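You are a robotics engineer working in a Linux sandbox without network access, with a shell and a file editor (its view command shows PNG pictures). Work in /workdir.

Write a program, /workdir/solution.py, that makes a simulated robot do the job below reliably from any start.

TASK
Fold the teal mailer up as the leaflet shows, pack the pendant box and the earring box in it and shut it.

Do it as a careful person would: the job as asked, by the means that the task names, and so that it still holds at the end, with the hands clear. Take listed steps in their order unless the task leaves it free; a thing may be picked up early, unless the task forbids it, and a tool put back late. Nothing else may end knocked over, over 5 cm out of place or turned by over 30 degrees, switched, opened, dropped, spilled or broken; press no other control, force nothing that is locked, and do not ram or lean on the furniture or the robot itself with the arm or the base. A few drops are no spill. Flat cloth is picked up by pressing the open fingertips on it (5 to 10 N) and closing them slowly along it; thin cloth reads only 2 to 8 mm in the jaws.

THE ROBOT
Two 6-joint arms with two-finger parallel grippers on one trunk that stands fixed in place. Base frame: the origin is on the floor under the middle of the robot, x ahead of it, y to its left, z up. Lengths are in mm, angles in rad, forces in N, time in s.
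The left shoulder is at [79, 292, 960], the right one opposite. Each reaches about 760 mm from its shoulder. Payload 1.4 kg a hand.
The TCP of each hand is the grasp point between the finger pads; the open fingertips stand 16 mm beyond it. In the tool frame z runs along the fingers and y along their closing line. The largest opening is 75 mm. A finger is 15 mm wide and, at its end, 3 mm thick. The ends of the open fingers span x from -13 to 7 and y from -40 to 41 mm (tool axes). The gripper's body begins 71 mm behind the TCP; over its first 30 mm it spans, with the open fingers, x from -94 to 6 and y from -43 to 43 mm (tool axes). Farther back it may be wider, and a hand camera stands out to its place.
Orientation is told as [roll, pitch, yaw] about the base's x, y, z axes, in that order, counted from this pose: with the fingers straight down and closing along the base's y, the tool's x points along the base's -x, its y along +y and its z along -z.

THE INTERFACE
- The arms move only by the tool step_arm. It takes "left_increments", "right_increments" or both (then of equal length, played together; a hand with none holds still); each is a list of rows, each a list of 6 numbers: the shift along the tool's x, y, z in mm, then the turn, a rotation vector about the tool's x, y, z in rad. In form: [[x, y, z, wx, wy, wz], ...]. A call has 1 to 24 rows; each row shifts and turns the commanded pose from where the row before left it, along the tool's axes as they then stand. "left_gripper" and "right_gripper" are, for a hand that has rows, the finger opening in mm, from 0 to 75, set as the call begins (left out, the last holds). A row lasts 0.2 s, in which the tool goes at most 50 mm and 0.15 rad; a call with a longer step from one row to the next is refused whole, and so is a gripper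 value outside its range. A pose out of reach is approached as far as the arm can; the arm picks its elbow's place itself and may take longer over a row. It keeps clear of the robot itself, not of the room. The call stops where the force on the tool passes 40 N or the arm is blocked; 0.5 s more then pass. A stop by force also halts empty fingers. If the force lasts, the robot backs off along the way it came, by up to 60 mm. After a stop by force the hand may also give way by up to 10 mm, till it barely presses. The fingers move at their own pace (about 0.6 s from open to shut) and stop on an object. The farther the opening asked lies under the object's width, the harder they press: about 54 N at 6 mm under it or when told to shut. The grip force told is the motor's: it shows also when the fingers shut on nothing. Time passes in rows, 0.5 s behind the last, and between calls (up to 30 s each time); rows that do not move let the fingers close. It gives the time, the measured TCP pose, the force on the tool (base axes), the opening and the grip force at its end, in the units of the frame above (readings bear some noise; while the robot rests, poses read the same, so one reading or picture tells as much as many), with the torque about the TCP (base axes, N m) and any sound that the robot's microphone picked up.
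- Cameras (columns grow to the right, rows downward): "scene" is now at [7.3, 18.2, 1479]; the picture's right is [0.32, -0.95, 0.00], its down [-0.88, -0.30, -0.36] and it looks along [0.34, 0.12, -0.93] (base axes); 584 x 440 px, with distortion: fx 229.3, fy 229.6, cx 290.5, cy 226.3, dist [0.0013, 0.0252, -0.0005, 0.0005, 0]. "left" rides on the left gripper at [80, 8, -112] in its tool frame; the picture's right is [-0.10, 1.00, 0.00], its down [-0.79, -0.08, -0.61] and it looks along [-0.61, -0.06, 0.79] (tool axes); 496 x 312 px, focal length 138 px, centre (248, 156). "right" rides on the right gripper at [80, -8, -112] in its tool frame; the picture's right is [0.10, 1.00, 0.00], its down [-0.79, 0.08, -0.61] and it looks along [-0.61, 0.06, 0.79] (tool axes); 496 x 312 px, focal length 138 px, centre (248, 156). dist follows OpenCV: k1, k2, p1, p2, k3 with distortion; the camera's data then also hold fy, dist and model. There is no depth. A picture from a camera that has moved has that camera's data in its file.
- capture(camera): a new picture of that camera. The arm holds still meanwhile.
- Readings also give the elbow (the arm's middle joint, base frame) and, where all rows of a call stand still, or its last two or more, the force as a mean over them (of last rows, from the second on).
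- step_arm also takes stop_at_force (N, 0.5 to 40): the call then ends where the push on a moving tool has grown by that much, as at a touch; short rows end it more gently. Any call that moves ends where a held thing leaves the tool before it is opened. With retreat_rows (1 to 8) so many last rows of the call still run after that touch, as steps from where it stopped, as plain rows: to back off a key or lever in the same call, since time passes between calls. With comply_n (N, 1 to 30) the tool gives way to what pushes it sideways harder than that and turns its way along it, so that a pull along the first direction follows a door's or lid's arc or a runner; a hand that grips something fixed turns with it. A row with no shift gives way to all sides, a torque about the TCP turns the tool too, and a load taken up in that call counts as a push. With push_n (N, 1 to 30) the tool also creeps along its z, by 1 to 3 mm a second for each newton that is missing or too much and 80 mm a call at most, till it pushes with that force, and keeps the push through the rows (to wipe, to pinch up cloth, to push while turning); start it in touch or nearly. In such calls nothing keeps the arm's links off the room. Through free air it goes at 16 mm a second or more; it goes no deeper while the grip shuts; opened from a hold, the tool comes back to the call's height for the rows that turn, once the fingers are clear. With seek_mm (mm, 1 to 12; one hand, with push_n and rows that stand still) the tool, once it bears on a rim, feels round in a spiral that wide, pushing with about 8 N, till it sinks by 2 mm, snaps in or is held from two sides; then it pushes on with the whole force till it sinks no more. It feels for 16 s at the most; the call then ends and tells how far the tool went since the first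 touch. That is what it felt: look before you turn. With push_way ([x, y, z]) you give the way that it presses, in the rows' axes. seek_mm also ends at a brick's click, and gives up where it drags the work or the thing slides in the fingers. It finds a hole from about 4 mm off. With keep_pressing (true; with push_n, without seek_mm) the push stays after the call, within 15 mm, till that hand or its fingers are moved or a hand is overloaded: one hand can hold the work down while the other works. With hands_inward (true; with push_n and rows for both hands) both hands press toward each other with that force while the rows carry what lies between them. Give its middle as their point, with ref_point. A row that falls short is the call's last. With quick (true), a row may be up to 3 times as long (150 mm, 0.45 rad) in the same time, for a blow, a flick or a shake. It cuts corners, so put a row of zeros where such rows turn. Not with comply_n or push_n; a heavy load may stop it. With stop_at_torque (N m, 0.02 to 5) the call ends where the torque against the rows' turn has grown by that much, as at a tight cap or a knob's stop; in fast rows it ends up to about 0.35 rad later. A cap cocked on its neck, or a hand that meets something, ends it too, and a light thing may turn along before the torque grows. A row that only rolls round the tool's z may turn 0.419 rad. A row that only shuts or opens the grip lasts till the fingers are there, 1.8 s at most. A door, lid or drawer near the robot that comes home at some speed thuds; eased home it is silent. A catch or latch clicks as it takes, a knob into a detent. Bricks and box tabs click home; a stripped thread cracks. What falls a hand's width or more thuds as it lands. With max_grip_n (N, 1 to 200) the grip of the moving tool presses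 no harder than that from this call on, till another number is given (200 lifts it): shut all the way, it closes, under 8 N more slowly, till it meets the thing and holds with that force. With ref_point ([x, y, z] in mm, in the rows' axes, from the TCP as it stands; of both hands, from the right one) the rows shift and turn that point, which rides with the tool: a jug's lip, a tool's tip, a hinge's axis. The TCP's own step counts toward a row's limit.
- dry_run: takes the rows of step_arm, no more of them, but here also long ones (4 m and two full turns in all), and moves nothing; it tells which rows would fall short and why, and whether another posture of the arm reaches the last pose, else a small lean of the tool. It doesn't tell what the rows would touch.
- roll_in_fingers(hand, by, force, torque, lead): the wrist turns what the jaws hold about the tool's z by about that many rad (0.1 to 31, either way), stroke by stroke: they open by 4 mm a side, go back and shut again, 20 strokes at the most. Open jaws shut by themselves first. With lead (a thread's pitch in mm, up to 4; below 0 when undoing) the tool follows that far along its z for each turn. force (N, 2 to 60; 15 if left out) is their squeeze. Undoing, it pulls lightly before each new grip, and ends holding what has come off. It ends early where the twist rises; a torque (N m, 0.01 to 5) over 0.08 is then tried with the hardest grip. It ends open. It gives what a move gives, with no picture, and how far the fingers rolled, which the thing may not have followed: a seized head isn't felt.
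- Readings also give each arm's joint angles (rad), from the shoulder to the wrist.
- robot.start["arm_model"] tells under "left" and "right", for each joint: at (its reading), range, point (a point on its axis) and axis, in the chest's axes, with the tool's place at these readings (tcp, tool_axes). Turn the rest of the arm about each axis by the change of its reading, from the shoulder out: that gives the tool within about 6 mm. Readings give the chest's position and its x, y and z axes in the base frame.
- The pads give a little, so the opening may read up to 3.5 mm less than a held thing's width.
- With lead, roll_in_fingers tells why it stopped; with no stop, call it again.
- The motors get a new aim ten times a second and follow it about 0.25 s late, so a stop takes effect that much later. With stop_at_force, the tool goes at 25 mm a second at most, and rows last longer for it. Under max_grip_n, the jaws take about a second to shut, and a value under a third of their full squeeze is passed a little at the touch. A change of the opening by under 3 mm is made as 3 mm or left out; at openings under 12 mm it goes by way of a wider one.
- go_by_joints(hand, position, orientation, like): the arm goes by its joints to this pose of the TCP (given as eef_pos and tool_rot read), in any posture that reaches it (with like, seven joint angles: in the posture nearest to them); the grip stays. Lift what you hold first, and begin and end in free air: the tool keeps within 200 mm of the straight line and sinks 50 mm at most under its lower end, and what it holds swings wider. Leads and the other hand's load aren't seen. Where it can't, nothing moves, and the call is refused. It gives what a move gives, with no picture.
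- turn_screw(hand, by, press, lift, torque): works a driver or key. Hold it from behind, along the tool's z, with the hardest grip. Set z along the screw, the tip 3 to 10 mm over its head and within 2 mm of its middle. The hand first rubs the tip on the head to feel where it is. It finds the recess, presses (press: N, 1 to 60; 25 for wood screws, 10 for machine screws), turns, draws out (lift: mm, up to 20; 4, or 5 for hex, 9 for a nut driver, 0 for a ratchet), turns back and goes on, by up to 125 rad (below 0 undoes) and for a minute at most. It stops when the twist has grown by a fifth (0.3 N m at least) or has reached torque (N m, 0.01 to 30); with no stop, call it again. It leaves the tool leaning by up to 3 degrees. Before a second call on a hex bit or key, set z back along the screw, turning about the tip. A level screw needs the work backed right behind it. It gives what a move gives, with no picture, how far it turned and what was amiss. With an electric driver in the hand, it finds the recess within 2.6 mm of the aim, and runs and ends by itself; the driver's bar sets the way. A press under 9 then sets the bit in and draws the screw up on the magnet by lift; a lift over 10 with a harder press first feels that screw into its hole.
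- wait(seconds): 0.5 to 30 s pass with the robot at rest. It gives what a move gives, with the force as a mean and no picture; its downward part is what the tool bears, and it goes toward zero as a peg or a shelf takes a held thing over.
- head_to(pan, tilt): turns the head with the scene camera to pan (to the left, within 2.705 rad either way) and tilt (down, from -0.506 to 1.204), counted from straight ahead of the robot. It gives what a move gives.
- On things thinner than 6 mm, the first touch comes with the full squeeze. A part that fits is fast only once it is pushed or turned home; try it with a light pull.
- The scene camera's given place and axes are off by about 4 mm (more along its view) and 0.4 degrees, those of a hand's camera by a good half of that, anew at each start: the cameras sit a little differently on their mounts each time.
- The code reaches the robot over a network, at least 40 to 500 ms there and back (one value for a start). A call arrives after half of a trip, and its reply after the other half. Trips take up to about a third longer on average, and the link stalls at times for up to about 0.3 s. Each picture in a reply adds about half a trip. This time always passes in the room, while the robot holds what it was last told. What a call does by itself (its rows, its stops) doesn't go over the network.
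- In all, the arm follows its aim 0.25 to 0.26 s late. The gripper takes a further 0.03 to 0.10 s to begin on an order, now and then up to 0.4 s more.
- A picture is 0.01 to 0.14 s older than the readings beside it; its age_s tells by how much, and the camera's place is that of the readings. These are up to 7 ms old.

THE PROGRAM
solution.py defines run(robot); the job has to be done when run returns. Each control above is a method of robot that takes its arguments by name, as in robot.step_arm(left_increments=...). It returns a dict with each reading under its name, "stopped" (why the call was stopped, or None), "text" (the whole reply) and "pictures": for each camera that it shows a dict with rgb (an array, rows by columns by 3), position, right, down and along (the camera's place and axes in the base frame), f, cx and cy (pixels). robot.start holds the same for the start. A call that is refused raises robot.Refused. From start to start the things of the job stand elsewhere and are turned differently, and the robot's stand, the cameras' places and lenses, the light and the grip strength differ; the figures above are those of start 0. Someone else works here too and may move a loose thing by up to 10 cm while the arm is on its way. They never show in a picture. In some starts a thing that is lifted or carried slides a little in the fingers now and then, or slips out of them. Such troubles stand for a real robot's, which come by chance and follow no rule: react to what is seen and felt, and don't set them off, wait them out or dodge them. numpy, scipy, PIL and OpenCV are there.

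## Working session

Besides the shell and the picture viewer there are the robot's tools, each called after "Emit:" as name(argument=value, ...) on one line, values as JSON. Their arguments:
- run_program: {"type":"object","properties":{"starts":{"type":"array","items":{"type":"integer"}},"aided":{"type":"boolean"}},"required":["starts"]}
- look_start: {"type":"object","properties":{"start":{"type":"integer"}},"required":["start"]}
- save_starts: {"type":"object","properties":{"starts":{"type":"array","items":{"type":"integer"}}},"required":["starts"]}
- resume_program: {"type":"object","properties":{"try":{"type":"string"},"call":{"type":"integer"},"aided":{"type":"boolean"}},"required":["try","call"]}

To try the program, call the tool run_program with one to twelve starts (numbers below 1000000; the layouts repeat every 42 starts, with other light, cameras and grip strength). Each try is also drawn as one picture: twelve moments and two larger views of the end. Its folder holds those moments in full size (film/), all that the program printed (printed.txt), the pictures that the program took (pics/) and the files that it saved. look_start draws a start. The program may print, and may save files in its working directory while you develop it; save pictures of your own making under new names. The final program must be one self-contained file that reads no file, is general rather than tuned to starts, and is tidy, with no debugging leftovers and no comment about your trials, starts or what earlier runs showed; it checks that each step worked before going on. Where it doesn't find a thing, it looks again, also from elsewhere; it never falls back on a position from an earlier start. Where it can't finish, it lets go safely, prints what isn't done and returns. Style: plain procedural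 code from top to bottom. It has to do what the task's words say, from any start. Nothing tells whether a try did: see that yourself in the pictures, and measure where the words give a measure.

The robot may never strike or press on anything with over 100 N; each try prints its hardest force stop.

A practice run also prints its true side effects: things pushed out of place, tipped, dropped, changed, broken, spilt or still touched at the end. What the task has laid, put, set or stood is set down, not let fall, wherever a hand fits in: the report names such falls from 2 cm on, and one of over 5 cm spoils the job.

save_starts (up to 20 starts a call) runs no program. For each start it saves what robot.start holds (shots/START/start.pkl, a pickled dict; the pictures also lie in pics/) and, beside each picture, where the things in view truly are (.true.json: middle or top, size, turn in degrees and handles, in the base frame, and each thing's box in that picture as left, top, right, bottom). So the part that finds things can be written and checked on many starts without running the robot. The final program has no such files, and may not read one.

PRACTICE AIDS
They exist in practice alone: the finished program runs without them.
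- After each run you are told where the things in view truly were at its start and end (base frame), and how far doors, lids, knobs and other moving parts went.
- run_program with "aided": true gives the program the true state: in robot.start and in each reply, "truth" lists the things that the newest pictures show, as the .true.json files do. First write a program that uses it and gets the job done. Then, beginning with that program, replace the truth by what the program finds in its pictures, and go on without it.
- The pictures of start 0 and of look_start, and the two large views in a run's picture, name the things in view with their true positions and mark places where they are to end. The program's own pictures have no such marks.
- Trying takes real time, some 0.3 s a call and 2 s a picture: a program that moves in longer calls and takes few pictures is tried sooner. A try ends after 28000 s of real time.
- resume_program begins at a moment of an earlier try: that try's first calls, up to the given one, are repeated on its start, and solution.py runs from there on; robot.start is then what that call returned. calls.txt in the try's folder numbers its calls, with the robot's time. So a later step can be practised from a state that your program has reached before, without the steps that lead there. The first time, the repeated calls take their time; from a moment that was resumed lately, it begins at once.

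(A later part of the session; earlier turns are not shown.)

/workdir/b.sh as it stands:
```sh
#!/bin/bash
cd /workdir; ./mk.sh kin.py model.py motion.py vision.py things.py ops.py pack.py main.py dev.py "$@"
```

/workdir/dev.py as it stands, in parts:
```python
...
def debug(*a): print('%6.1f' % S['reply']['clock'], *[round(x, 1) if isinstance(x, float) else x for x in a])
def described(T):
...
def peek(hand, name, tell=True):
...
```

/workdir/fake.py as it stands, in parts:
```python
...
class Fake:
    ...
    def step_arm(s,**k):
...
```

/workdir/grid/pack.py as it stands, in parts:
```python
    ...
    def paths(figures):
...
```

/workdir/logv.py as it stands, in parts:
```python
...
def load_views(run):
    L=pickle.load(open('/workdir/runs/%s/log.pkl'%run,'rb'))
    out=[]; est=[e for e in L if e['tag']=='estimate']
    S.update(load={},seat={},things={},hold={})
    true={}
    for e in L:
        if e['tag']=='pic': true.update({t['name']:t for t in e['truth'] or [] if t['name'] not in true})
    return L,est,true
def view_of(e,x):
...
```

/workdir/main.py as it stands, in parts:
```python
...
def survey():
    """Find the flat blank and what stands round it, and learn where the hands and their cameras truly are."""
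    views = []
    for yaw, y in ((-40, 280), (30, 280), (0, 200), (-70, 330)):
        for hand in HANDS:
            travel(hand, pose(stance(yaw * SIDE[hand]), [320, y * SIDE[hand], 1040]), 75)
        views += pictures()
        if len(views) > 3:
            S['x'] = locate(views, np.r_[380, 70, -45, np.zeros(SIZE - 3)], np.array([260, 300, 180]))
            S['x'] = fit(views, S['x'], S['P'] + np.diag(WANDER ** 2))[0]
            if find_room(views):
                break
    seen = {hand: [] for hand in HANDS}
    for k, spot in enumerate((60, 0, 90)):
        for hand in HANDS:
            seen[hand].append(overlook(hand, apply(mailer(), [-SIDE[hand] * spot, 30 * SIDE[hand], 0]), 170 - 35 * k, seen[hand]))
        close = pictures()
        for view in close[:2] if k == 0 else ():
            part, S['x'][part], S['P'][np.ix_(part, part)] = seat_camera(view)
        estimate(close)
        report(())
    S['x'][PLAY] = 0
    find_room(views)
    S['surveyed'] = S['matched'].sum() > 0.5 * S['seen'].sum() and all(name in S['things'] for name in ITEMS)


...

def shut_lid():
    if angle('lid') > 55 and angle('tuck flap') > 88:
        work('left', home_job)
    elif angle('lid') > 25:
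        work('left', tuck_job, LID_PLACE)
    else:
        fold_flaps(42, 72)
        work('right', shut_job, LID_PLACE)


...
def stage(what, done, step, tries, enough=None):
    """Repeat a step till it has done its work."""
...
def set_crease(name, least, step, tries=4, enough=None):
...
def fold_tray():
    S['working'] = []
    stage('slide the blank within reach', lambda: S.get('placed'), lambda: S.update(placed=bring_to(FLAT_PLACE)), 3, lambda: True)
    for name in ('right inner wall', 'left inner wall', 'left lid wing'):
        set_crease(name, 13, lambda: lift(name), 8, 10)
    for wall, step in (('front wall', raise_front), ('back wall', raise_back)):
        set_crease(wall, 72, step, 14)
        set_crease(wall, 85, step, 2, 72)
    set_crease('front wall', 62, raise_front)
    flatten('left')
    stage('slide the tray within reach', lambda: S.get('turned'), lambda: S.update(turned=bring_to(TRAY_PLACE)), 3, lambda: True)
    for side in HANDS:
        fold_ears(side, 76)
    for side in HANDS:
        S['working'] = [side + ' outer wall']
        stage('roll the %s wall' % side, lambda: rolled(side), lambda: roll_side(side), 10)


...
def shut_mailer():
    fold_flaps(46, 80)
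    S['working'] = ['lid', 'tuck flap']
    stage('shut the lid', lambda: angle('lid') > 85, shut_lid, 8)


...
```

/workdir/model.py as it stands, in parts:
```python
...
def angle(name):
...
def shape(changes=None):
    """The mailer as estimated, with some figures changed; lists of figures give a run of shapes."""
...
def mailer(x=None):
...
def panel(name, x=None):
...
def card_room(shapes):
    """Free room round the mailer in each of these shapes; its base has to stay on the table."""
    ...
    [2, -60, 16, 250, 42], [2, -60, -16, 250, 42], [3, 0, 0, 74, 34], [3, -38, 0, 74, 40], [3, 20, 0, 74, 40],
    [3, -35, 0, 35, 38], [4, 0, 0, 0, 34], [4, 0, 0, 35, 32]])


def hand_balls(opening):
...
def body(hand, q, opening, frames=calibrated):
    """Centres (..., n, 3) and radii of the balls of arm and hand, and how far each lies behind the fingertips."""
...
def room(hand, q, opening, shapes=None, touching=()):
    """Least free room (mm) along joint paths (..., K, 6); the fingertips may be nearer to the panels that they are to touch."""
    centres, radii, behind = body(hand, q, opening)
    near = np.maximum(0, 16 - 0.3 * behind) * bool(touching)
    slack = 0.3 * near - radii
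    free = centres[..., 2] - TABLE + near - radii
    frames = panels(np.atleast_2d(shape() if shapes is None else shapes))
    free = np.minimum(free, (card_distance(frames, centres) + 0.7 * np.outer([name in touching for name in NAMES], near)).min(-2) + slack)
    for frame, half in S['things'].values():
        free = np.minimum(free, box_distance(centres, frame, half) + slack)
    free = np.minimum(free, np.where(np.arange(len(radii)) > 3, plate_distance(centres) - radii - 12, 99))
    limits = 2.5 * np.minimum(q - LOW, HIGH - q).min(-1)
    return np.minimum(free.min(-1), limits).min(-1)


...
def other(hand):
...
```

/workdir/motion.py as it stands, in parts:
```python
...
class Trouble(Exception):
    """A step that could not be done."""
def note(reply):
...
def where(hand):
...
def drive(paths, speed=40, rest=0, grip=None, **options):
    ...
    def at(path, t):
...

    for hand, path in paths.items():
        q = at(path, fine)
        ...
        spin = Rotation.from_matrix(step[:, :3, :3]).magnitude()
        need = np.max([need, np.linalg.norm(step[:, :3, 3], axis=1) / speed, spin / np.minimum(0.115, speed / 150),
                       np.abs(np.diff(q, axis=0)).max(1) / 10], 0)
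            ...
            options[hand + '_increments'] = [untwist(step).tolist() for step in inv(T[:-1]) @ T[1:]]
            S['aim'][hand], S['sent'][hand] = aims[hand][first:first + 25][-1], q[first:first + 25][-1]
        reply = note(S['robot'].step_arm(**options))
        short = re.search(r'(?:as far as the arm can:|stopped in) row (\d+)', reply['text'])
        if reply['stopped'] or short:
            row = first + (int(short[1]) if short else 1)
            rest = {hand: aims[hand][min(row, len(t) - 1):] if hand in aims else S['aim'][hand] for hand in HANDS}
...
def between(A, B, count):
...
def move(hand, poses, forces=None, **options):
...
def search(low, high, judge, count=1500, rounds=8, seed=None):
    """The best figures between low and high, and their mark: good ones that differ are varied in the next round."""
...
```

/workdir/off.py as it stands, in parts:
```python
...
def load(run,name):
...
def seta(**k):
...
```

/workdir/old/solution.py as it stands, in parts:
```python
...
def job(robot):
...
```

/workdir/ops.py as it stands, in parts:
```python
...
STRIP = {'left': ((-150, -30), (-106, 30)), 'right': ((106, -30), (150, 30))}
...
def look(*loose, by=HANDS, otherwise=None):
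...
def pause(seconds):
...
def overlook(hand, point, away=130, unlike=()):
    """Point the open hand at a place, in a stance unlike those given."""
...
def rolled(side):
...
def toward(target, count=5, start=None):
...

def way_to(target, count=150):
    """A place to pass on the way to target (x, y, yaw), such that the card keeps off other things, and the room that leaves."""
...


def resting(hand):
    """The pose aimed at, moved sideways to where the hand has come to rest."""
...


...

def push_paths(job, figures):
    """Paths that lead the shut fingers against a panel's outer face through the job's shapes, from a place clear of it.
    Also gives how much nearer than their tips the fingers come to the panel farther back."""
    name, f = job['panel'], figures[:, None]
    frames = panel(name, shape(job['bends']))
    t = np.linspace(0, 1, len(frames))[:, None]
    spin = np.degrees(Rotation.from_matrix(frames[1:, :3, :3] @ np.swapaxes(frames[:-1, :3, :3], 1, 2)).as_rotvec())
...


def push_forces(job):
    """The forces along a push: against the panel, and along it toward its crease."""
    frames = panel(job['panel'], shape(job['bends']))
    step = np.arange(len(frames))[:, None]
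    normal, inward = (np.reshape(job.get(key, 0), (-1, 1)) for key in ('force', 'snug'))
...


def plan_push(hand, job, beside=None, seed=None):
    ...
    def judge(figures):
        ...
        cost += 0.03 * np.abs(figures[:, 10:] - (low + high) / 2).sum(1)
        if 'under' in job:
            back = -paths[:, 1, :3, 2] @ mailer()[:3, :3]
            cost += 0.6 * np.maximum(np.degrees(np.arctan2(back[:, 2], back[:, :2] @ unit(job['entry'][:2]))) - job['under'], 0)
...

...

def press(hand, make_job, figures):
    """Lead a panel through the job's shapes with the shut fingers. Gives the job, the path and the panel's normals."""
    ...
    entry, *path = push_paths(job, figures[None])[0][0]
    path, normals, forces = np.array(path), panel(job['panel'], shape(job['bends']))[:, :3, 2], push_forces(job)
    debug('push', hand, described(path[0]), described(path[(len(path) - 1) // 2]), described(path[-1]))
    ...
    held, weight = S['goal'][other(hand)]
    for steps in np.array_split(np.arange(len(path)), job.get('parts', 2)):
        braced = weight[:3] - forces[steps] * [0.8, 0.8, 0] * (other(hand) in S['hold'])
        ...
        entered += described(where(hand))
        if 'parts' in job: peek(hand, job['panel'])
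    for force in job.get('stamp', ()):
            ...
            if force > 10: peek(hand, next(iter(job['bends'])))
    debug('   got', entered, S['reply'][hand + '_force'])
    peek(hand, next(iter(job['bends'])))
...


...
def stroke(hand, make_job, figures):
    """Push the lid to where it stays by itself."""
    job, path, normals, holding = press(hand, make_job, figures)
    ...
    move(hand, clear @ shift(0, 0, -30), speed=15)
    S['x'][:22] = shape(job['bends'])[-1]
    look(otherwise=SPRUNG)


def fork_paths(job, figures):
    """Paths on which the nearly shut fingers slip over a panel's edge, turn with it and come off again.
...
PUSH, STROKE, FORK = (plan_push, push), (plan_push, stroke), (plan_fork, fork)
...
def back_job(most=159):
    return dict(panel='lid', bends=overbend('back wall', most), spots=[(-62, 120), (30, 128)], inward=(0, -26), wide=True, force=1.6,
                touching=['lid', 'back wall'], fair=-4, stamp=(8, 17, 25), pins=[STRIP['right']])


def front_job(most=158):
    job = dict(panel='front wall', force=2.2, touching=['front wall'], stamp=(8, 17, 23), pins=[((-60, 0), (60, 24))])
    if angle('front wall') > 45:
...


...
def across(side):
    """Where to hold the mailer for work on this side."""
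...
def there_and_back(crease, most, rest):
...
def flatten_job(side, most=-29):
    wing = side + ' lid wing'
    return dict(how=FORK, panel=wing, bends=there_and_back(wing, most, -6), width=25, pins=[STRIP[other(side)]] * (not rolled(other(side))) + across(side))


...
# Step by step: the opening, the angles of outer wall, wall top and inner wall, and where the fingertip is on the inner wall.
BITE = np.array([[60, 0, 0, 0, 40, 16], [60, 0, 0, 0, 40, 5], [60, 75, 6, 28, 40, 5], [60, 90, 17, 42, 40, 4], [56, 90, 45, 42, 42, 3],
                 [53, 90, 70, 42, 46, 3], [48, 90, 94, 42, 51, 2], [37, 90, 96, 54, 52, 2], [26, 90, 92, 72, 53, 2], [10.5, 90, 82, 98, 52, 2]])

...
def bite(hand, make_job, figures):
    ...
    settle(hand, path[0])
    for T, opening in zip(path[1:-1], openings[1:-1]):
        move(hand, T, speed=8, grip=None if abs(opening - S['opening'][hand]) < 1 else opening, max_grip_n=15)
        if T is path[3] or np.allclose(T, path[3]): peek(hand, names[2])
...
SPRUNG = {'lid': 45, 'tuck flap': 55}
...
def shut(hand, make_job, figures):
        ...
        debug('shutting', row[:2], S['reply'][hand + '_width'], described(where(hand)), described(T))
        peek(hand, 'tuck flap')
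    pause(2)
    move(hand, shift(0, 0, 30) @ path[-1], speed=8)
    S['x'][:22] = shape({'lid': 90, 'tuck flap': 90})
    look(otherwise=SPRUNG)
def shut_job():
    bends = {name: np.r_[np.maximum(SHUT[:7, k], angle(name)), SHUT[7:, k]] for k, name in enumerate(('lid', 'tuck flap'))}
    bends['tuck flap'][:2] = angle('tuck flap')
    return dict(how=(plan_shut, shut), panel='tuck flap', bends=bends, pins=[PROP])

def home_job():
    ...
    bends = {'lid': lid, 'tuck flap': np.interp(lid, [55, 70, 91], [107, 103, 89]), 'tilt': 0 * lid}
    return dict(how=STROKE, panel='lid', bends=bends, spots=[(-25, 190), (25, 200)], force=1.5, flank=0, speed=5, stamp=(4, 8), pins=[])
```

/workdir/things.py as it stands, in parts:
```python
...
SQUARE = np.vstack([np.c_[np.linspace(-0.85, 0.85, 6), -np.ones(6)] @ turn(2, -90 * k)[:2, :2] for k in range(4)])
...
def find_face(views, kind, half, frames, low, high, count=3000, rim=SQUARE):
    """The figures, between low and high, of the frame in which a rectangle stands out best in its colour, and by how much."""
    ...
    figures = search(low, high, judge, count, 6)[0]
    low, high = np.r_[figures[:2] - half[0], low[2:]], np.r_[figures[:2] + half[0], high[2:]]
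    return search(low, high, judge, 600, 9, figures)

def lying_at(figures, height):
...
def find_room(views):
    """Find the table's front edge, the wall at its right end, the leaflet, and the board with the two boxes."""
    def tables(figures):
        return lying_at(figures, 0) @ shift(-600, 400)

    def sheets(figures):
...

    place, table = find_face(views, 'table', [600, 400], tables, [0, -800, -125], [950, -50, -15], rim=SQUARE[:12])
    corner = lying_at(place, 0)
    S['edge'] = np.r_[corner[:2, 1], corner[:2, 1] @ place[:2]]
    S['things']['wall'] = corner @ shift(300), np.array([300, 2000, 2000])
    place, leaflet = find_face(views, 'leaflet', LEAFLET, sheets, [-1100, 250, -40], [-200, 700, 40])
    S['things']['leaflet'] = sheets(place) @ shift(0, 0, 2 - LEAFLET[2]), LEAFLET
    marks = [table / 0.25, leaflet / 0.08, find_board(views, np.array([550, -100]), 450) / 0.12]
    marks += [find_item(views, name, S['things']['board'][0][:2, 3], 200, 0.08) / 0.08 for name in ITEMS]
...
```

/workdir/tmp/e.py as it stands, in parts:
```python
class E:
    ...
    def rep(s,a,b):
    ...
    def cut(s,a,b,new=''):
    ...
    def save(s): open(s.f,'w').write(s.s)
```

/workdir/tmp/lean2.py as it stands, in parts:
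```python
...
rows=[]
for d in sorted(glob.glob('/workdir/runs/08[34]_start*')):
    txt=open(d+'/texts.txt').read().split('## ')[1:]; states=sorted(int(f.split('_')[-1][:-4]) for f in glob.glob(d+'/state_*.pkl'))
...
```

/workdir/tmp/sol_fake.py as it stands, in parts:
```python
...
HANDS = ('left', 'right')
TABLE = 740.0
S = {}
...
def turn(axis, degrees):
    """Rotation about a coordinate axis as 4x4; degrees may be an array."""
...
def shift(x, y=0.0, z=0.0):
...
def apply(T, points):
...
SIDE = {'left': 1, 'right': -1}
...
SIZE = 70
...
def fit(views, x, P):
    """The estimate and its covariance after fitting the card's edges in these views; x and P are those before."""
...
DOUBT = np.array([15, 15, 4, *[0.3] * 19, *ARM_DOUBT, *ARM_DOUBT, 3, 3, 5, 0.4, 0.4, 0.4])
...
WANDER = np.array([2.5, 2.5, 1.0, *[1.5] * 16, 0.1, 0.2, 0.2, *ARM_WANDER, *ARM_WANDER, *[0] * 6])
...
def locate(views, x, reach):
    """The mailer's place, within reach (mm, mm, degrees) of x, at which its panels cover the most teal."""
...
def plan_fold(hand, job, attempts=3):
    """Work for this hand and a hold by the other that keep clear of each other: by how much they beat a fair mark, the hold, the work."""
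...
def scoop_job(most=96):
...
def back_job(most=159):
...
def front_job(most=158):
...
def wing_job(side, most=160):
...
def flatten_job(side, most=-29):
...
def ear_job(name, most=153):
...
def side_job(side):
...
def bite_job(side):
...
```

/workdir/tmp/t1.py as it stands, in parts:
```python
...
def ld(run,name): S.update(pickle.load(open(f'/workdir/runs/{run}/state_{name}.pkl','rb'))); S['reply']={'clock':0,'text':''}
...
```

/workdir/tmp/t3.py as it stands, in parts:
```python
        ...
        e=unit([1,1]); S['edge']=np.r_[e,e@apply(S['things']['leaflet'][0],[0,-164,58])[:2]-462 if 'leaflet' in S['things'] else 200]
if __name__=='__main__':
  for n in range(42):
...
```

```bash
cd /workdir; tail -2 tmp/f8.txt | cut -c1-100; pkill -f fake.py; for s in 95 101 107 116 123 86; do grep shutting runs/084_start$s/out.txt | python3 -c "
import sys,re,numpy as np
print($s,[int(np.linalg.norm(np.subtract(*[list(map(int,m.split())) for m in re.findall(r'\(([-\d ]+)\|',l)]))) for l in sys.stdin])"; done; cd tmp; python3 - <<'E'
from e import E
o=E('ops.py')
o.rep('''def push_paths(job, figures):''','''def faces(job):
    """The frames of a job's panel through its shapes, with z the way that it is pushed."""
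    return panel(job['panel'], shape(job['bends'])) @ turn(0, 180 * job.get('backward', 0))


def push_paths(job, figures):''')
o.rep('''    name, f = job['panel'], figures[:, None]
    frames = panel(name, shape(job['bends']))
''','''    name, f, frames = job['panel'], figures[:, None], faces(job)
''')
o.rep('''"""Paths that lead the shut fingers against a panel's outer face through''','''"""Paths that lead the shut fingers against a panel's face through''')
o.rep('''    frames = panel(job['panel'], shape(job['bends']))
    step = np.arange''','''    frames = faces(job)
    step = np.arange''')
o.rep('''        if 'under' in job:
''','''        if 'from' in job:  # fingers that lean the other way slide off the sloping wall
            cost += 20 * np.maximum(0.4 + paths[:, -1, :3, 2] @ mailer()[:3, :3] @ job['from'], 0)
        if 'under' in job:
''')
o.rep('''def press(hand, make_job, figures):''','''def stamp(hand, start, end, normal, most, deep):
    """Press from start to end and then straight down with up to most N, step by step, till the hand bears enough or has sunk deep past end."""
    forces = np.linspace(0, most, most // 6 + 2)[1:]
    for T, force in zip([*between(start, end, 4), *[end] * len(forces)], np.r_[np.zeros(4), forces]):
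        move(hand, T, [0, 0, -force], speed=6, rest=1)
        sunk = (where(hand) - end)[:3, 3] @ normal
        debug('   stamp', force, sunk, described(where(hand)), S['reply'][hand + '_force'])
        if np.linalg.norm(S['reply'][hand + '_force']) > (30 if force else 27) or force and sunk > deep:
            break


def press(hand, make_job, figures):''')
o.rep('''np.array(path), panel(job['panel'], shape(job['bends']))[:, :3, 2], push_forces(job)''','''np.array(path), faces(job)[:, :3, 2], push_forces(job)''')
o.rep('''np.array_split(np.arange(len(path)), job.get('parts', 2))''','''np.array_split(np.arange(len(path) - ('stamp' in job)), 2)''')
o.cut('''        if 'parts' in job: peek''','''    debug('   got', entered''','''    if 'stamp' in job:
        stamp(hand, *path[-2:], normals[-1], *job['stamp'])
''')
o.rep('''"""Push the lid to where it stays by itself."""''','''"""Push a panel to where it stays by itself."""''')
o.rep('''    S['x'][:22] = shape(job['bends'])[-1]
    look(otherwise=SPRUNG)


def fork_paths''','''    S['x'][:22] = shape(job['bends'])[-1]
    look(job['panel'], otherwise=job.get('otherwise'))


def fork_paths''')
o.rep('''touching=['lid', 'back wall'], fair=-4, stamp=(8, 17, 25), pins=[STRIP['right']])''','''touching=['lid', 'back wall'], fair=-6, stamp=(33, 0), pins=[STRIP['right']]) | {'from': (0, 1, 0)}''')
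o.rep('''touching=['front wall'], stamp=(8, 17, 23), pins=[((-60, 0), (60, 24))])''','''touching=['front wall'], fair=-3, stamp=(23, 6), pins=[((-60, 0), (60, 24))]) | {'from': (0, -1, 0)}''')
o.rep(''') | {'from': (0, 1, 0)}''',''', leaning=(0, 1, 0))''').rep(''') | {'from': (0, -1, 0)}''',''', leaning=(0, -1, 0))''').rep("if 'from' in job:","if 'leaning' in job:").rep("job['from']","job['leaning']")
o.rep('''speed=5, stamp=(4, 8), pins=[])''','''speed=5, stamp=(8, 9), pins=[], otherwise=SPRUNG)''')
o.rep('''    wing = side + ' lid wing'
    return dict(how=FORK, panel=wing, bends=there_and_back(wing, most, -6), width=25, pins=[STRIP[other(side)]] * (not rolled(other(side))) + across(side))
''','''    """The wing may be pushed only once a side holds the back wall; before, it is turned between the fingers."""
    x, wing = -SIDE[side], side + ' lid wing'
    bends = there_and_back(wing, most, -6)
    if not rolled(other(side)):
        return dict(how=FORK, panel=wing, bends=bends, width=25, pins=[STRIP[other(side)]] + across(side))
    return dict(how=STROKE, panel=wing, bends=bends | {'lid': angle('lid') - np.array([0, 3, 6, 8, 9, 5, 0])}, backward=True, wide=True,
                spots=[(114 * x, 158), (120 * x, 172)], force=1.4, flank=2, fair=-4, pins=across(side))
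''')
o.rep('''[[60, 0, 0, 0, 40, 16], [60, 0, 0, 0, 40, 5], [60, 75, 6, 28, 40, 5], [60, 90, 17, 42, 40, 4], [56, 90, 45, 42, 42, 3],
                 [53, 90, 70, 42, 46, 3], [48, 90, 94, 42, 51, 2],''','''[[60, 0, 0, 0, 29, 16], [60, 0, 0, 0, 29, 5], [60, 75, 6, 26, 27, 5], [58, 90, 19, 38, 28, 4], [54, 90, 45, 42, 34, 3],
                 [53, 90, 70, 42, 43, 3], [48, 90, 94, 42, 51, 2],''')
o.rep('''    for T, opening in zip(path[1:-1], openings[1:-1]):
        move(hand, T, speed=8, grip=''','''    forces = faces(job)[:, :3, :3] @ [0.7, 0, 1.6] * np.array([0, 0, 0.5, 1, 1, 0.6, 0, 0, 0, 0])[:, None]
    for T, opening, force in zip(path[1:-1], openings[1:-1], forces[1:-1]):
        move(hand, T, force, speed=8, grip=''')
o.rep('''        peek(hand, 'tuck flap')
    pause(2)''','''        peek(hand, 'tuck flap')
        if np.linalg.norm((where(hand) - T)[:3, 3]) > 26:
            raise Trouble('the lid does not follow the hand')
    pause(2)''')
o.rep('''    bends['tuck flap'][:2] = angle('tuck flap')
''','''    for name in bends:
        bends[name][:2] = angle(name)
''')
o.cut('''def way_to(''','''def resting(''','''def way_to(target):
    """A place to pass on the way to target (x, y, yaw), such that the card keeps off other things."""
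    def judge(vias):
        runs = np.concatenate([toward(vias), toward(target, start=vias)], 1)
        gone = np.cumsum(np.linalg.norm(np.diff(runs[..., :3], axis=1) * [1, 1, 3], axis=2), 1)
        rooms = card_room(runs)
        wanted = np.minimum(rooms[:, :1] + 0.25 * gone, rooms[:, -1:] + 0.25 * (gone[:, -1:] - gone))
        return np.minimum((rooms[:, 1:] - np.minimum(wanted, 35)).min(1), 0) - 0.05 * gone[:, -1]

    ends = np.array([S['x'][:3], target])
    return search(ends.min(0) - [70, 70, 15], ends.max(0) + [70, 70, 15], judge, 200, 4, ends.mean(0))


''')
o.save()
m=E('motion.py')
m.rep('np.minimum(0.115, speed / 150)','np.minimum(0.105, speed / 150)')
m.rep('''            S['aim'][hand], S['sent'][hand] = aims[hand][first:first + 25][-1], q[first:first + 25][-1]
        reply = note(S['robot'].step_arm(**options))
''','''        reply = note(S['robot'].step_arm(**options))
        for hand, q in sent.items():
            S['aim'][hand], S['sent'][hand] = aims[hand][first:first + 25][-1], q[first:first + 25][-1]
''')
m.save()
d=E('model.py')
d.rep('''    centres, radii, behind = body(hand, q, opening)
    near =''','''    centres, radii, behind = body(hand, q, opening)
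    radii[WRIST] += 15
    near =''')
d.rep('''[3, -35, 0, 35, 38], [4, 0, 0, 0, 34], [4, 0, 0, 35, 32]])
''','''[3, -35, 0, 35, 38], [4, 0, 0, 0, 34], [4, 0, 0, 35, 32]])
WRIST = 8  # the ball of the wrist's motor, whose housing has corners
''')
d.save()
n=E('main.py')
n.rep("set_crease(wall, 85, step, 2, 72)","set_crease(wall, 87, step, 2, 72)")
n.rep('''def shut_lid():
    if angle('lid') > 55 and''','''def shut_lid():
    if angle('lid') > 85:
        for hand in HANDS:
            overlook(hand, apply(mailer(), [-40 * SIDE[hand], 0, 65]), 150)
        look('lid', otherwise=SPRUNG)
        S['shut'] = angle('lid') > 85
    elif angle('lid') > 55 and''')
n.rep("stage('shut the lid', lambda: angle('lid') > 85, shut_lid, 8)","stage('shut the lid', lambda: S.get('shut'), shut_lid, 10)")
n.save()
E
cat e.py; grep -n "radii" ../model.py | head -3
```

```text
 154.0 plan right front wall work -9 pin -7
 154.0 plan right front wall work -19 pin -7
95 [3, 1, 6, 8, 3, 4, 1, 2, 3, 4]
101 [3, 3, 8, 9, 6, 7, 6, 4, 2, 3]
107 [1, 1, 8, 7, 2, 3, 3, 4, 1, 3]
116 [1, 2, 9, 7, 2, 3, 4, 4, 4, 2]
123 [4, 2, 8, 8, 2, 5, 4, 5, 4, 4]
86 [5, 6, 12, 44, 48, 54, 65, 13, 10, 16]
class E:
    def __init__(s,f): s.f='/workdir/'+f; s.s=open(s.f).read()
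    def rep(s,a,b):
        assert s.s.count(a)>=1, a
        s.s=s.s.replace(a,b,1); return s
    def cut(s,a,b,new=''):
        i=s.s.index(a); j=s.s.index(b,i) if b else len(s.s)
        s.s=s.s[:i]+new+s.s[j:]; return s
    def save(s): open(s.f,'w').write(s.s)
170:    """Centres (..., n, 3) and radii of the balls of arm and hand, and how far each lies behind the fingertips."""
181:    centres, radii, behind = body(hand, q, opening)
182:    radii[WRIST] += 15
```

```bash
cd /workdir; export OMP_NUM_THREADS=1 OPENBLAS_NUM_THREADS=1; cat logv.py | head -20 | cut -c1-220; cat > tmp/sv.py <<'E'
import sys; sys.path.insert(0,'/workdir')
from logv import *
import glob,time,vision,things,util
from things import *
def views_of(d,n=6):
    L=pickle.load(open(d+'/log.pkl','rb')); P=[e for e in L if e['tag']=='pic']
    S.clear(); S.update(load={},seat={},hold={},things={},edge=np.array([1.,0,0]),opening={h:75 for h in HANDS},latched=set())
    x=np.r_[380,70,-45,np.zeros(SIZE-3)]; V=[view_of(p,x) for p in P[:n]]
    S['x']=locate(V,x,np.array([260,300,180])); S['x']=fit(V,S['x'],np.diag(DOUBT**2+WANDER**2))[0]
    return V
if __name__=='__main__':
  things.debug=lambda *a:None
  for d in sorted(glob.glob('/workdir/runs/08[34]_start*'))[int(sys.argv[1])::2]:
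    V=views_of(d); o=[]
    for k in range(2):
        def tables(f): return shift(*S['x'][:2],TABLE)@turn(2,f[...,2])@shift(f[...,0]-600,400-f[...,1])
        f,m=find_face(V,'table',[600,400],tables,[300,40,-125],[1000,400,-15],rim=SQUARE[:12]); o.append('%s %.2f'%(f.round().astype(int),m))
    print(d.split('runs/')[1][2:].replace('_start','/'),int(d.split('start')[1])%42,*o,flush=True)
E
cd tmp; python3 - <<'E'
from e import E
t=E('things.py')
t.rep('''    low, high = np.r_[figures[:2] - half[0], low[2:]], np.r_[figures[:2] + half[0], high[2:]]
    return search(low, high, judge, 600, 9, figures)''','''    near = np.r_[half[0], half[0], np.full(len(low) - 2, 360)]
    return search(np.maximum(low, figures - near), np.minimum(high, figures + near), judge, 600, 9, figures)''')
t.save()
E
time (python3 sv.py 0 > sv0.txt & python3 sv.py 1 > sv1.txt; wait); paste sv0.txt sv1.txt
```

```text
"views from a run's log"
from off import *
def load_views(run):
    L=pickle.load(open('/workdir/runs/%s/log.pkl'%run,'rb'))
    out=[]; est=[e for e in L if e['tag']=='estimate']
    S.update(load={},seat={},things={},hold={})
    true={}
    for e in L:
        if e['tag']=='pic': true.update({t['name']:t for t in e['truth'] or [] if t['name'] not in true})
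    return L,est,true
def view_of(e,x):
    S['x']=x.copy(); S['q']=dict(e['q']); S['seat']=dict(e['seat']); S['reply']=e['r']
    v=prepare(e['cam'],e['pic']); v['truth']={t['name']:t for t in e['truth'] or []}; return v
3/14 14 [562 126 -45] 0.23 [552 127 -45] 0.24	3/17 17 [563 183 -44] 0.40 [555 180 -45] 0.38
3/23 23 [543 133 -45] 0.37 [541 133 -44] 0.37	3/32 32 [546 122 -45] 0.40 [548 123 -45] 0.40
3/42 0 [637 168 -45] 0.38 [635 161 -45] 0.37	3/43 1 [553 102 -45] 0.31 [554 103 -45] 0.31
3/47 5 [644 123 -90] 0.36 [640 123 -90] 0.36	3/53 11 [637 118 -45] 0.41 [637 123 -45] 0.41
3/69 27 [535 211 -46] 0.37 [538 208 -46] 0.37	3/71 29 [575 141 -45] 0.34 [570 140 -45] 0.34
3/8 8 [551 117 -45] 0.42 [548 106 -46] 0.42	3/81 39 [504 185 -44] 0.37 [506 183 -44] 0.37
4/101 17 [564 181 -45] 0.36 [566 178 -45] 0.35	4/107 23 [543 136 -45] 0.38 [543 141 -45] 0.38
4/109 25 [542 153 -45] 0.32 [543 152 -45] 0.33	4/111 27 [537 210 -45] 0.48 [537 208 -45] 0.48
4/116 32 [546 120 -45] 0.42 [549 121 -46] 0.43	4/121 37 [529 138 -45] 0.40 [523 137 -45] 0.42
4/123 39 [503 166 -45] 0.43 [501 168 -45] 0.43	4/85 1 [545  96 -45] 0.36 [541  93 -45] 0.36
4/86 2 [598 151 -89] 0.19 [598 139 -89] 0.19	4/92 8 [554 112 -45] 0.41 [547 104 -46] 0.40
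4/95 11 [636 124 -45] 0.41 [633 124 -45] 0.40	4/98 14 [520 111 -48] 0.25 [534 127 -45] 0.26
real	0m24.426s
user	0m39.828s
sys	0m5.420s
```

```bash
cd /workdir; export OMP_NUM_THREADS=1 OPENBLAS_NUM_THREADS=1; cd tmp; python3 - <<'E'
from e import E
t=E('things.py')
t.rep('''    def tables(figures):
        return lying_at(figures, 0) @ shift(-600, 400)
''','''    def tables(figures):
        return shift(*S['x'][:2], TABLE) @ turn(2, figures[..., 2]) @ shift(figures[..., 0] - 600, 400 - figures[..., 1])
''')
t.rep('''[0, -800, -125], [950, -50, -15], rim=SQUARE[:12])
    corner = lying_at(place, 0)
    S['edge'] = np.r_[corner[:2, 1], corner[:2, 1] @ place[:2]]
    S['things']['wall'] = corner @ shift(300),''','''[420, 50, -125], [900, 340, -15], rim=SQUARE[:12])
    corner = tables(place) @ shift(600, -400)
    S['edge'] = np.r_[corner[:2, 1], corner[:2, 1] @ corner[:2, 3]]
    S['things']['wall'] = corner @ shift(292),''')
t.rep("table / 0.25","table / 0.17")
t.save()
n=E('main.py')
n.rep('''    views = []
    for yaw''','''    views, S['things'] = [], {}
    for yaw''')
n.save()
E
cat > t10.py <<'E'
from t1 import *
import re
def stages(d): return [(int(l.split()[2]),' '.join(l.split()[3:])) for l in open(d+'/out.txt') if ' == ' in l]
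def mk(hand,job):
    m,place,fig=plan_fold(hand,job,2); return '%.0f'%m, fig
for d in sorted(glob.glob('/workdir/runs/084_start*'))[int(sys.argv[1])::2]:
    r=d.split('/')[-1]; st=stages(d); o=[]
    if len(st)<20: continue
    def at(name,k=0): ld(r,[n for n,s in st if name in s][k]); S['hold']={}
    try:
        at('front wall',-1); seta(fw=20); m,f=mk('right',front_job()); o.append('f1 %s %s'%(m,described(push_paths(front_job(),f[None])[0][0,-1]).split()[-1]))
        at('back wall'); m,f=mk('left',scoop_job()); o.append('scoop '+m)
        seta(bw=45); m,f=mk('left',back_job()); o.append('back %s %s'%(m,described(push_paths(back_job(),f[None])[0][0,-1]).split()[-1]))
        at('left back ear'); o.append('lbe '+mk('left',ear_job('left back ear'))[0])
        at('roll the left'); o.append('side '+mk('left',side_job('left'))[0])
        seta(low=45); o.append('bite '+mk('left',bite_job('left'))[0])
        at('roll the right'); o.append('rside '+mk('right',side_job('right'))[0])
        seta(rlw=29); o.append('flat '+mk('right',flatten_job('right'))[0])
        seta(row=45,rlw=0); o.append('rbite '+mk('right',bite_job('right'))[0])
        at('left lid wing',-1); o.append('wing '+mk('left',wing_job('left'))[0])
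    except IndexError: pass
    print(r[9:],*o,sep=' | ',flush=True)
E
time (timeout 560 python3 t10.py 0 > sv0.txt 2>&1 & timeout 560 python3 t10.py 1 > sv1.txt 2>&1; wait); cat sv0.txt sv1.txt
```

```text
101 | f1 8 l36>-52) | scoop 0 | back 5 l31>128) | lbe 7 | side 3 | bite 12 | rside 6 | flat 18 | rbite 10 | wing 6
109 | f1 10 l25>-85) | scoop -1 | back 6 l43>126) | lbe 2 | side -35 | bite -32 | rside 9 | flat 18 | rbite 10 | wing 10
116 | f1 4 l31>-58) | scoop 0 | back 1 l32>121) | lbe 9 | side 1 | bite 12 | rside 6 | flat 18 | rbite 10 | wing 3
123 | f1 13 l42>-43) | scoop 4 | back 5 l37>138) | lbe 7 | side 4 | bite 12 | rside 2 | flat 18 | rbite 9 | wing 5
86 | f1 13 l31>-88) | scoop -1 | back 2 l37>128) | lbe 6 | side 8 | bite 12 | rside 5 | flat 18 | rbite 10 | wing 6
95 | f1 12 l49>-74) | scoop -8 | back -2 l39>105) | lbe 8 | side 0 | bite 12 | rside 6 | flat 18 | rbite 9 | wing 5
107 | f1 8 l44>-64) | scoop 3 | back 7 l36>133) | lbe 7 | side 8 | bite 12 | rside 7 | flat 18 | rbite 10 | wing 6
111 | f1 9 l31>-107) | scoop 1 | back 5 l36>132) | lbe 6 | side 9 | bite 12
121 | f1 9 l41>-94) | scoop 6 | back 8 l34>126) | lbe 0 | side 10 | bite 10 | rside 5 | flat 13 | rbite 6 | wing 10
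85 | f1 11 l53>-66) | scoop 1 | back -1 l34>109) | lbe 9 | side 9 | bite 12
92 | f1 -1 l35>-45) | scoop 5 | back 1 l48>114) | lbe 10 | side 9 | bite 12 | rside 5 | flat 18 | rbite 9 | wing 11
real	7m52.821s
user	12m20.025s
sys	0m16.700s
```

```bash
cd /workdir && ls && wc -l kin.py model.py motion.py vision.py things.py ops.py pack.py main.py dev.py && cat b.sh mk.sh && cat dev.py
```

```text
__pycache__
b.sh
cal0.py
calls.sh
colfit.py
corners.pkl
crop.py
dev.py
embed.py
fake.py
fit0.py
fs.sh
g.sh
grid
kin.py
lib.py
logpics.py
logv.py
main.py
mk.sh
model.py
mont.py
motion.py
off.py
old
ops.py
out.sh
outs.sh
pack.py
pics
plot.py
prim.py
rooms.pkl
rp.py
runs
shots
show.sh
solution.py
spheres.npy
st.sh
start0
state.py
things.py
tmp
tr.sh
util.py
v.sh
vision.py
vt.py
w.sh
x0.py
x1.py
x2.py
x3.py
   114 kin.py
   208 model.py
   242 motion.py
   337 vision.py
   101 things.py
   855 ops.py
   221 pack.py
   296 main.py
   133 dev.py
  2507 total
#!/bin/bash
cd /workdir; ./mk.sh kin.py model.py motion.py vision.py things.py ops.py pack.py main.py dev.py "$@"
#!/bin/bash
# usage: mk.sh files...   (concatenated into solution.py, local imports dropped)
cd /workdir; cat "$@" | grep -v '^from \(kin\|model\|motion\|ops\|dev\|vision\|steps\|pack\|things\|main\) import' > solution.py; python3 -m py_compile solution.py
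from main import *
import sys, pickle, os, time
np.set_printoptions(precision=1, suppress=True, linewidth=200)
FAKE = os.environ.get('FAKE')
def debug(*a): print('%6.1f' % S['reply']['clock'], *[round(x, 1) if isinstance(x, float) else x for x in a])
def described(T):
    T = inv(mailer()) @ T; u = -T[:3, 2]; lean = np.degrees(np.arccos(np.clip(u[2], -1, 1))); to = np.degrees(np.arctan2(u[1], u[0]))
    R = turn(2, to) @ turn(1, -lean) @ turn(2, -to) @ T
    return '(%.0f %.0f %.0f|y%.0f l%.0f>%.0f)' % (*T[:3, 3], np.degrees(np.arctan2(-R[1, 0], -R[0, 0])), lean, to)
def short(n): return ''.join(w[0] for w in n.split())
def changes():
    "what has truly changed since it was last told"
    out = []
    for n in NAMES[1:]:
        t = S['true'].get('teal mailer ' + n)
        if t and abs(t['now'] - S['told'].get(n, 0)) >= 1.5: S['told'][n] = t['now']; out.append('%s %.0f' % (short(n), t['now']))
    m = S['true'].get('teal mailer')
    if m:
        p = np.array([*m['centre'], m['yaw'], m['tilt']])
        if np.abs(p - S['told'].get('at', 0)).max() >= 2: S['told']['at'] = p; out.append('at %d,%d,%d,%d t%d' % tuple(p))
    return ' '.join(out)
def report(loose):
    if FAKE or not S['true']: return
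    bad = ['%s %.0f(%.0f)' % (short(n), angle(n), S['fresh']['teal mailer ' + n]['now']) for n in NAMES[1:] if 'teal mailer ' + n in S['fresh'] and abs(angle(n) - S['fresh']['teal mailer ' + n]['now']) > 4]
    m = S['true'].get('teal mailer'); c = changes()
    d = S['x'][:3] - [*m['centre'][:2], m['yaw']] if m else S['x'][:3] * 0
    moved = np.abs(d - S.get('offset', 99)).max() > 2.5
    if moved: S['offset'] = d
    if bad or c or moved or S['matched'].sum() < .65 * S['seen'].sum(): debug('  look %d/%d' % (S['matched'].sum(), S['seen'].sum()), c, 'off %s' % d if moved else '', 'WRONG ' + ' '.join(bad) if bad else '')
    S['log'].append(dict(tag='estimate', loose=loose, x=S['x'].copy(), P=S['P'].copy()))
    for n in NAMES[1:] if S.get('cheat') else ():
        t = S['fresh'].get('teal mailer ' + n)
        if t and abs(angle(n) - t['now']) > 6: S['x'][SLOT[n]] = t['now']
    S['fresh'] = {}
def true_things():
    T = S['true']
    for n, key in (('order board', 'board'), ('mailer leaflet', 'leaflet'), ('pendant box', 'pendant box'), ('earring box', 'earring box')):
        if n in T: S['things'][key] = shift(*T[n]['centre']) @ turn(2, T[n]['yaw']), np.array(T[n]['size']) / 2
    if 'mailer leaflet' in T:
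        t = T['mailer leaflet']
        S['things']['leaflet'] = shift(*t['centre']) @ turn(2, t['yaw']) @ turn(0, 54) @ shift(0, 0, -58), np.array([210, 164, 60.])
    if 'order board' not in T and 'pendant box' in T and 'earring box' in T and 'board' not in S['things']:
        a, b = np.array(T['pendant box']['centre']), np.array(T['earring box']['centre'])
        S['things']['board'] = shift(*(a + b)[:2] / 2, 746) @ turn(2, np.degrees(np.arctan2(*(a - b)[1::-1]))), np.array([100, 60, 6.])
def peek(hand, name, tell=True):
    if FAKE: S['true'].setdefault('teal mailer ' + name, {'now': 0})
    if FAKE or not S['true']: return
    S['fresh'] = {}; S['robot'].capture(camera=hand)
    if 'teal mailer ' + name not in S['fresh']: S['robot'].capture(camera='scene')
    if 'teal mailer ' + name not in S['fresh']: S['robot'].capture(camera=other(hand))
    c = tell and changes()
    if c: print('         peek', c)
    S['fresh'] = {}
class Counted:
    def __init__(s, r): s.r = r
    def __getattr__(s, k):
        v = getattr(s.r, k)
        if k in ('start', 'Refused'): return v
        def call(**a):
            S['calls'] += 1
            r = v(**a)
            if FAKE: return r
            with open('texts.txt', 'a') as f: print('##', S['calls'], k, {n: len(x) if 'increm' in n else x for n, x in a.items()}, '\n' + r['text'], file=f)
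            for l in r['text'].split('\n'):
                if any(w in l.lower() for w in ('click', 'sound', 'thud')): debug('SOUND', l)
            if k == 'capture':
                new = {t['name']: t for t in r.get('truth') or []}; S['true'].update(new); S['fresh'].update(new)
                S['log'].append(dict(tag='pic', cam=a['camera'], pic=r['pictures'][a['camera']], truth=r.get('truth'), q=dict(S['q']), x=S['x'].copy(), seat=dict(S['seat']), r={k: v for k, v in S['reply'].items() if k != 'pictures'}))
            return r
        return call
def item_truth(name):
    t = S['fresh'].get(name)
    return t and (t['centre'], t['yaw'], t['tilt'])
if FAKE:
    def look(*loose, by=None, otherwise=None): pass
    def survey():
        m = S['true']['teal mailer']; S['x'][:3] = *m['centre'][:2], m['yaw']; true_things(); S['surveyed'] = True
        import pickle; S['edge'], wall = pickle.load(open('/workdir/rooms.pkl', 'rb'))[int(FAKE) % 42]; S['things'].update(wall)
    def spotted(views, name, near, reach): return True
    def find_board(*a): pass
    def pictures(*a): return []
begin0, stage0, run0 = begin, stage, run
def begin(robot):
    if not FAKE: sys.stdout = open('out.txt', 'w', buffering=1)
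    if 'STATE' in globals(): return resume(robot)
    begin0(Counted(robot))
    S.update(calls=0, log=[], told={}, fresh={}, passed=set())
    S['true'] = {t['name']: t for t in robot.start.get('truth') or []}
def checkpoint(name=''):
    "the state, to be embedded for resume_program"
    state = {k: v for k, v in S.items() if k not in ('robot', 'log')}
    state['reply'] = {k: v for k, v in S['reply'].items() if k not in ('pictures', 'truth')}
    if not FAKE: pickle.dump(state, open('state_%d.pkl' % S['calls'], 'wb'))
    debug('==', S['calls'], name)
DEPTH, COUNT, LIMIT = [0], {}, 1800
def stage(what, done, step, tries, enough=None):
    def marked():
        checkpoint(what)
        if S['reply']['clock'] > LIMIT and 'clear' not in what: raise Unfinished('finish in time')
        step()
    top = DEPTH[0] == 0
    if top:
        COUNT[what] = COUNT.get(what, 0) + 1
        key = what + (str(COUNT[what]) if COUNT[what] > 1 else '')
        if key in S['passed'] or what == 'flatten the left lid wing' and 'flatten the lid wing' in S['passed']: return
    DEPTH[0] += 1
    try: stage0(what, done, marked, tries, enough)
    finally: DEPTH[0] -= 1
    if top: S['passed'].add(key)
def resume(robot):
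    import base64
    def fits(entry):
        st = robot.start
        if 'left_eef_pos' in st: return abs(st['clock'] - entry[0])
        return min(abs(p['f'] - entry[1][n][0]) + abs(p['cx'] - entry[1][n][1]) + abs(p['cy'] - entry[1][n][2]) for n, p in st['pictures'].items())
    entry = STATE[0] if FAKE or len(STATE) == 1 else min(STATE, key=fits)
    S.update(pickle.loads(base64.b64decode(entry[2])), robot=Counted(robot), log=[])
    print('resumed at', S['calls'], S['reply']['clock'], list(robot.start)[:4])
    if 'latched' not in S:
        S['latched'] = {side for side in HANDS if 'roll the %s wall' % side in S['passed']}
        S['passed'].discard('fold the left lid wing2')
        if 'roll the left wall' in S['passed']: S['passed'].add('fold the left lid wing')
    if FAKE:
        robot.G = globals(); robot.T = {h: forward(h, S['sent'][h]) for h in HANDS}; robot.w = dict(S['opening']); note(robot.reply())
    elif 'left_eef_pos' in robot.start: note(robot.start)
def run(robot):
    t = time.time()
    try: run0(robot)
    except Exception:
        import traceback; traceback.print_exc(file=sys.stdout)
    if S['true'] and not FAKE: S['told'] = {}; look()
    debug('END real %d cpu %d' % (time.time() - t, time.process_time()))
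    if not FAKE: pickle.dump(S['log'], open('log.pkl', 'wb'))
```

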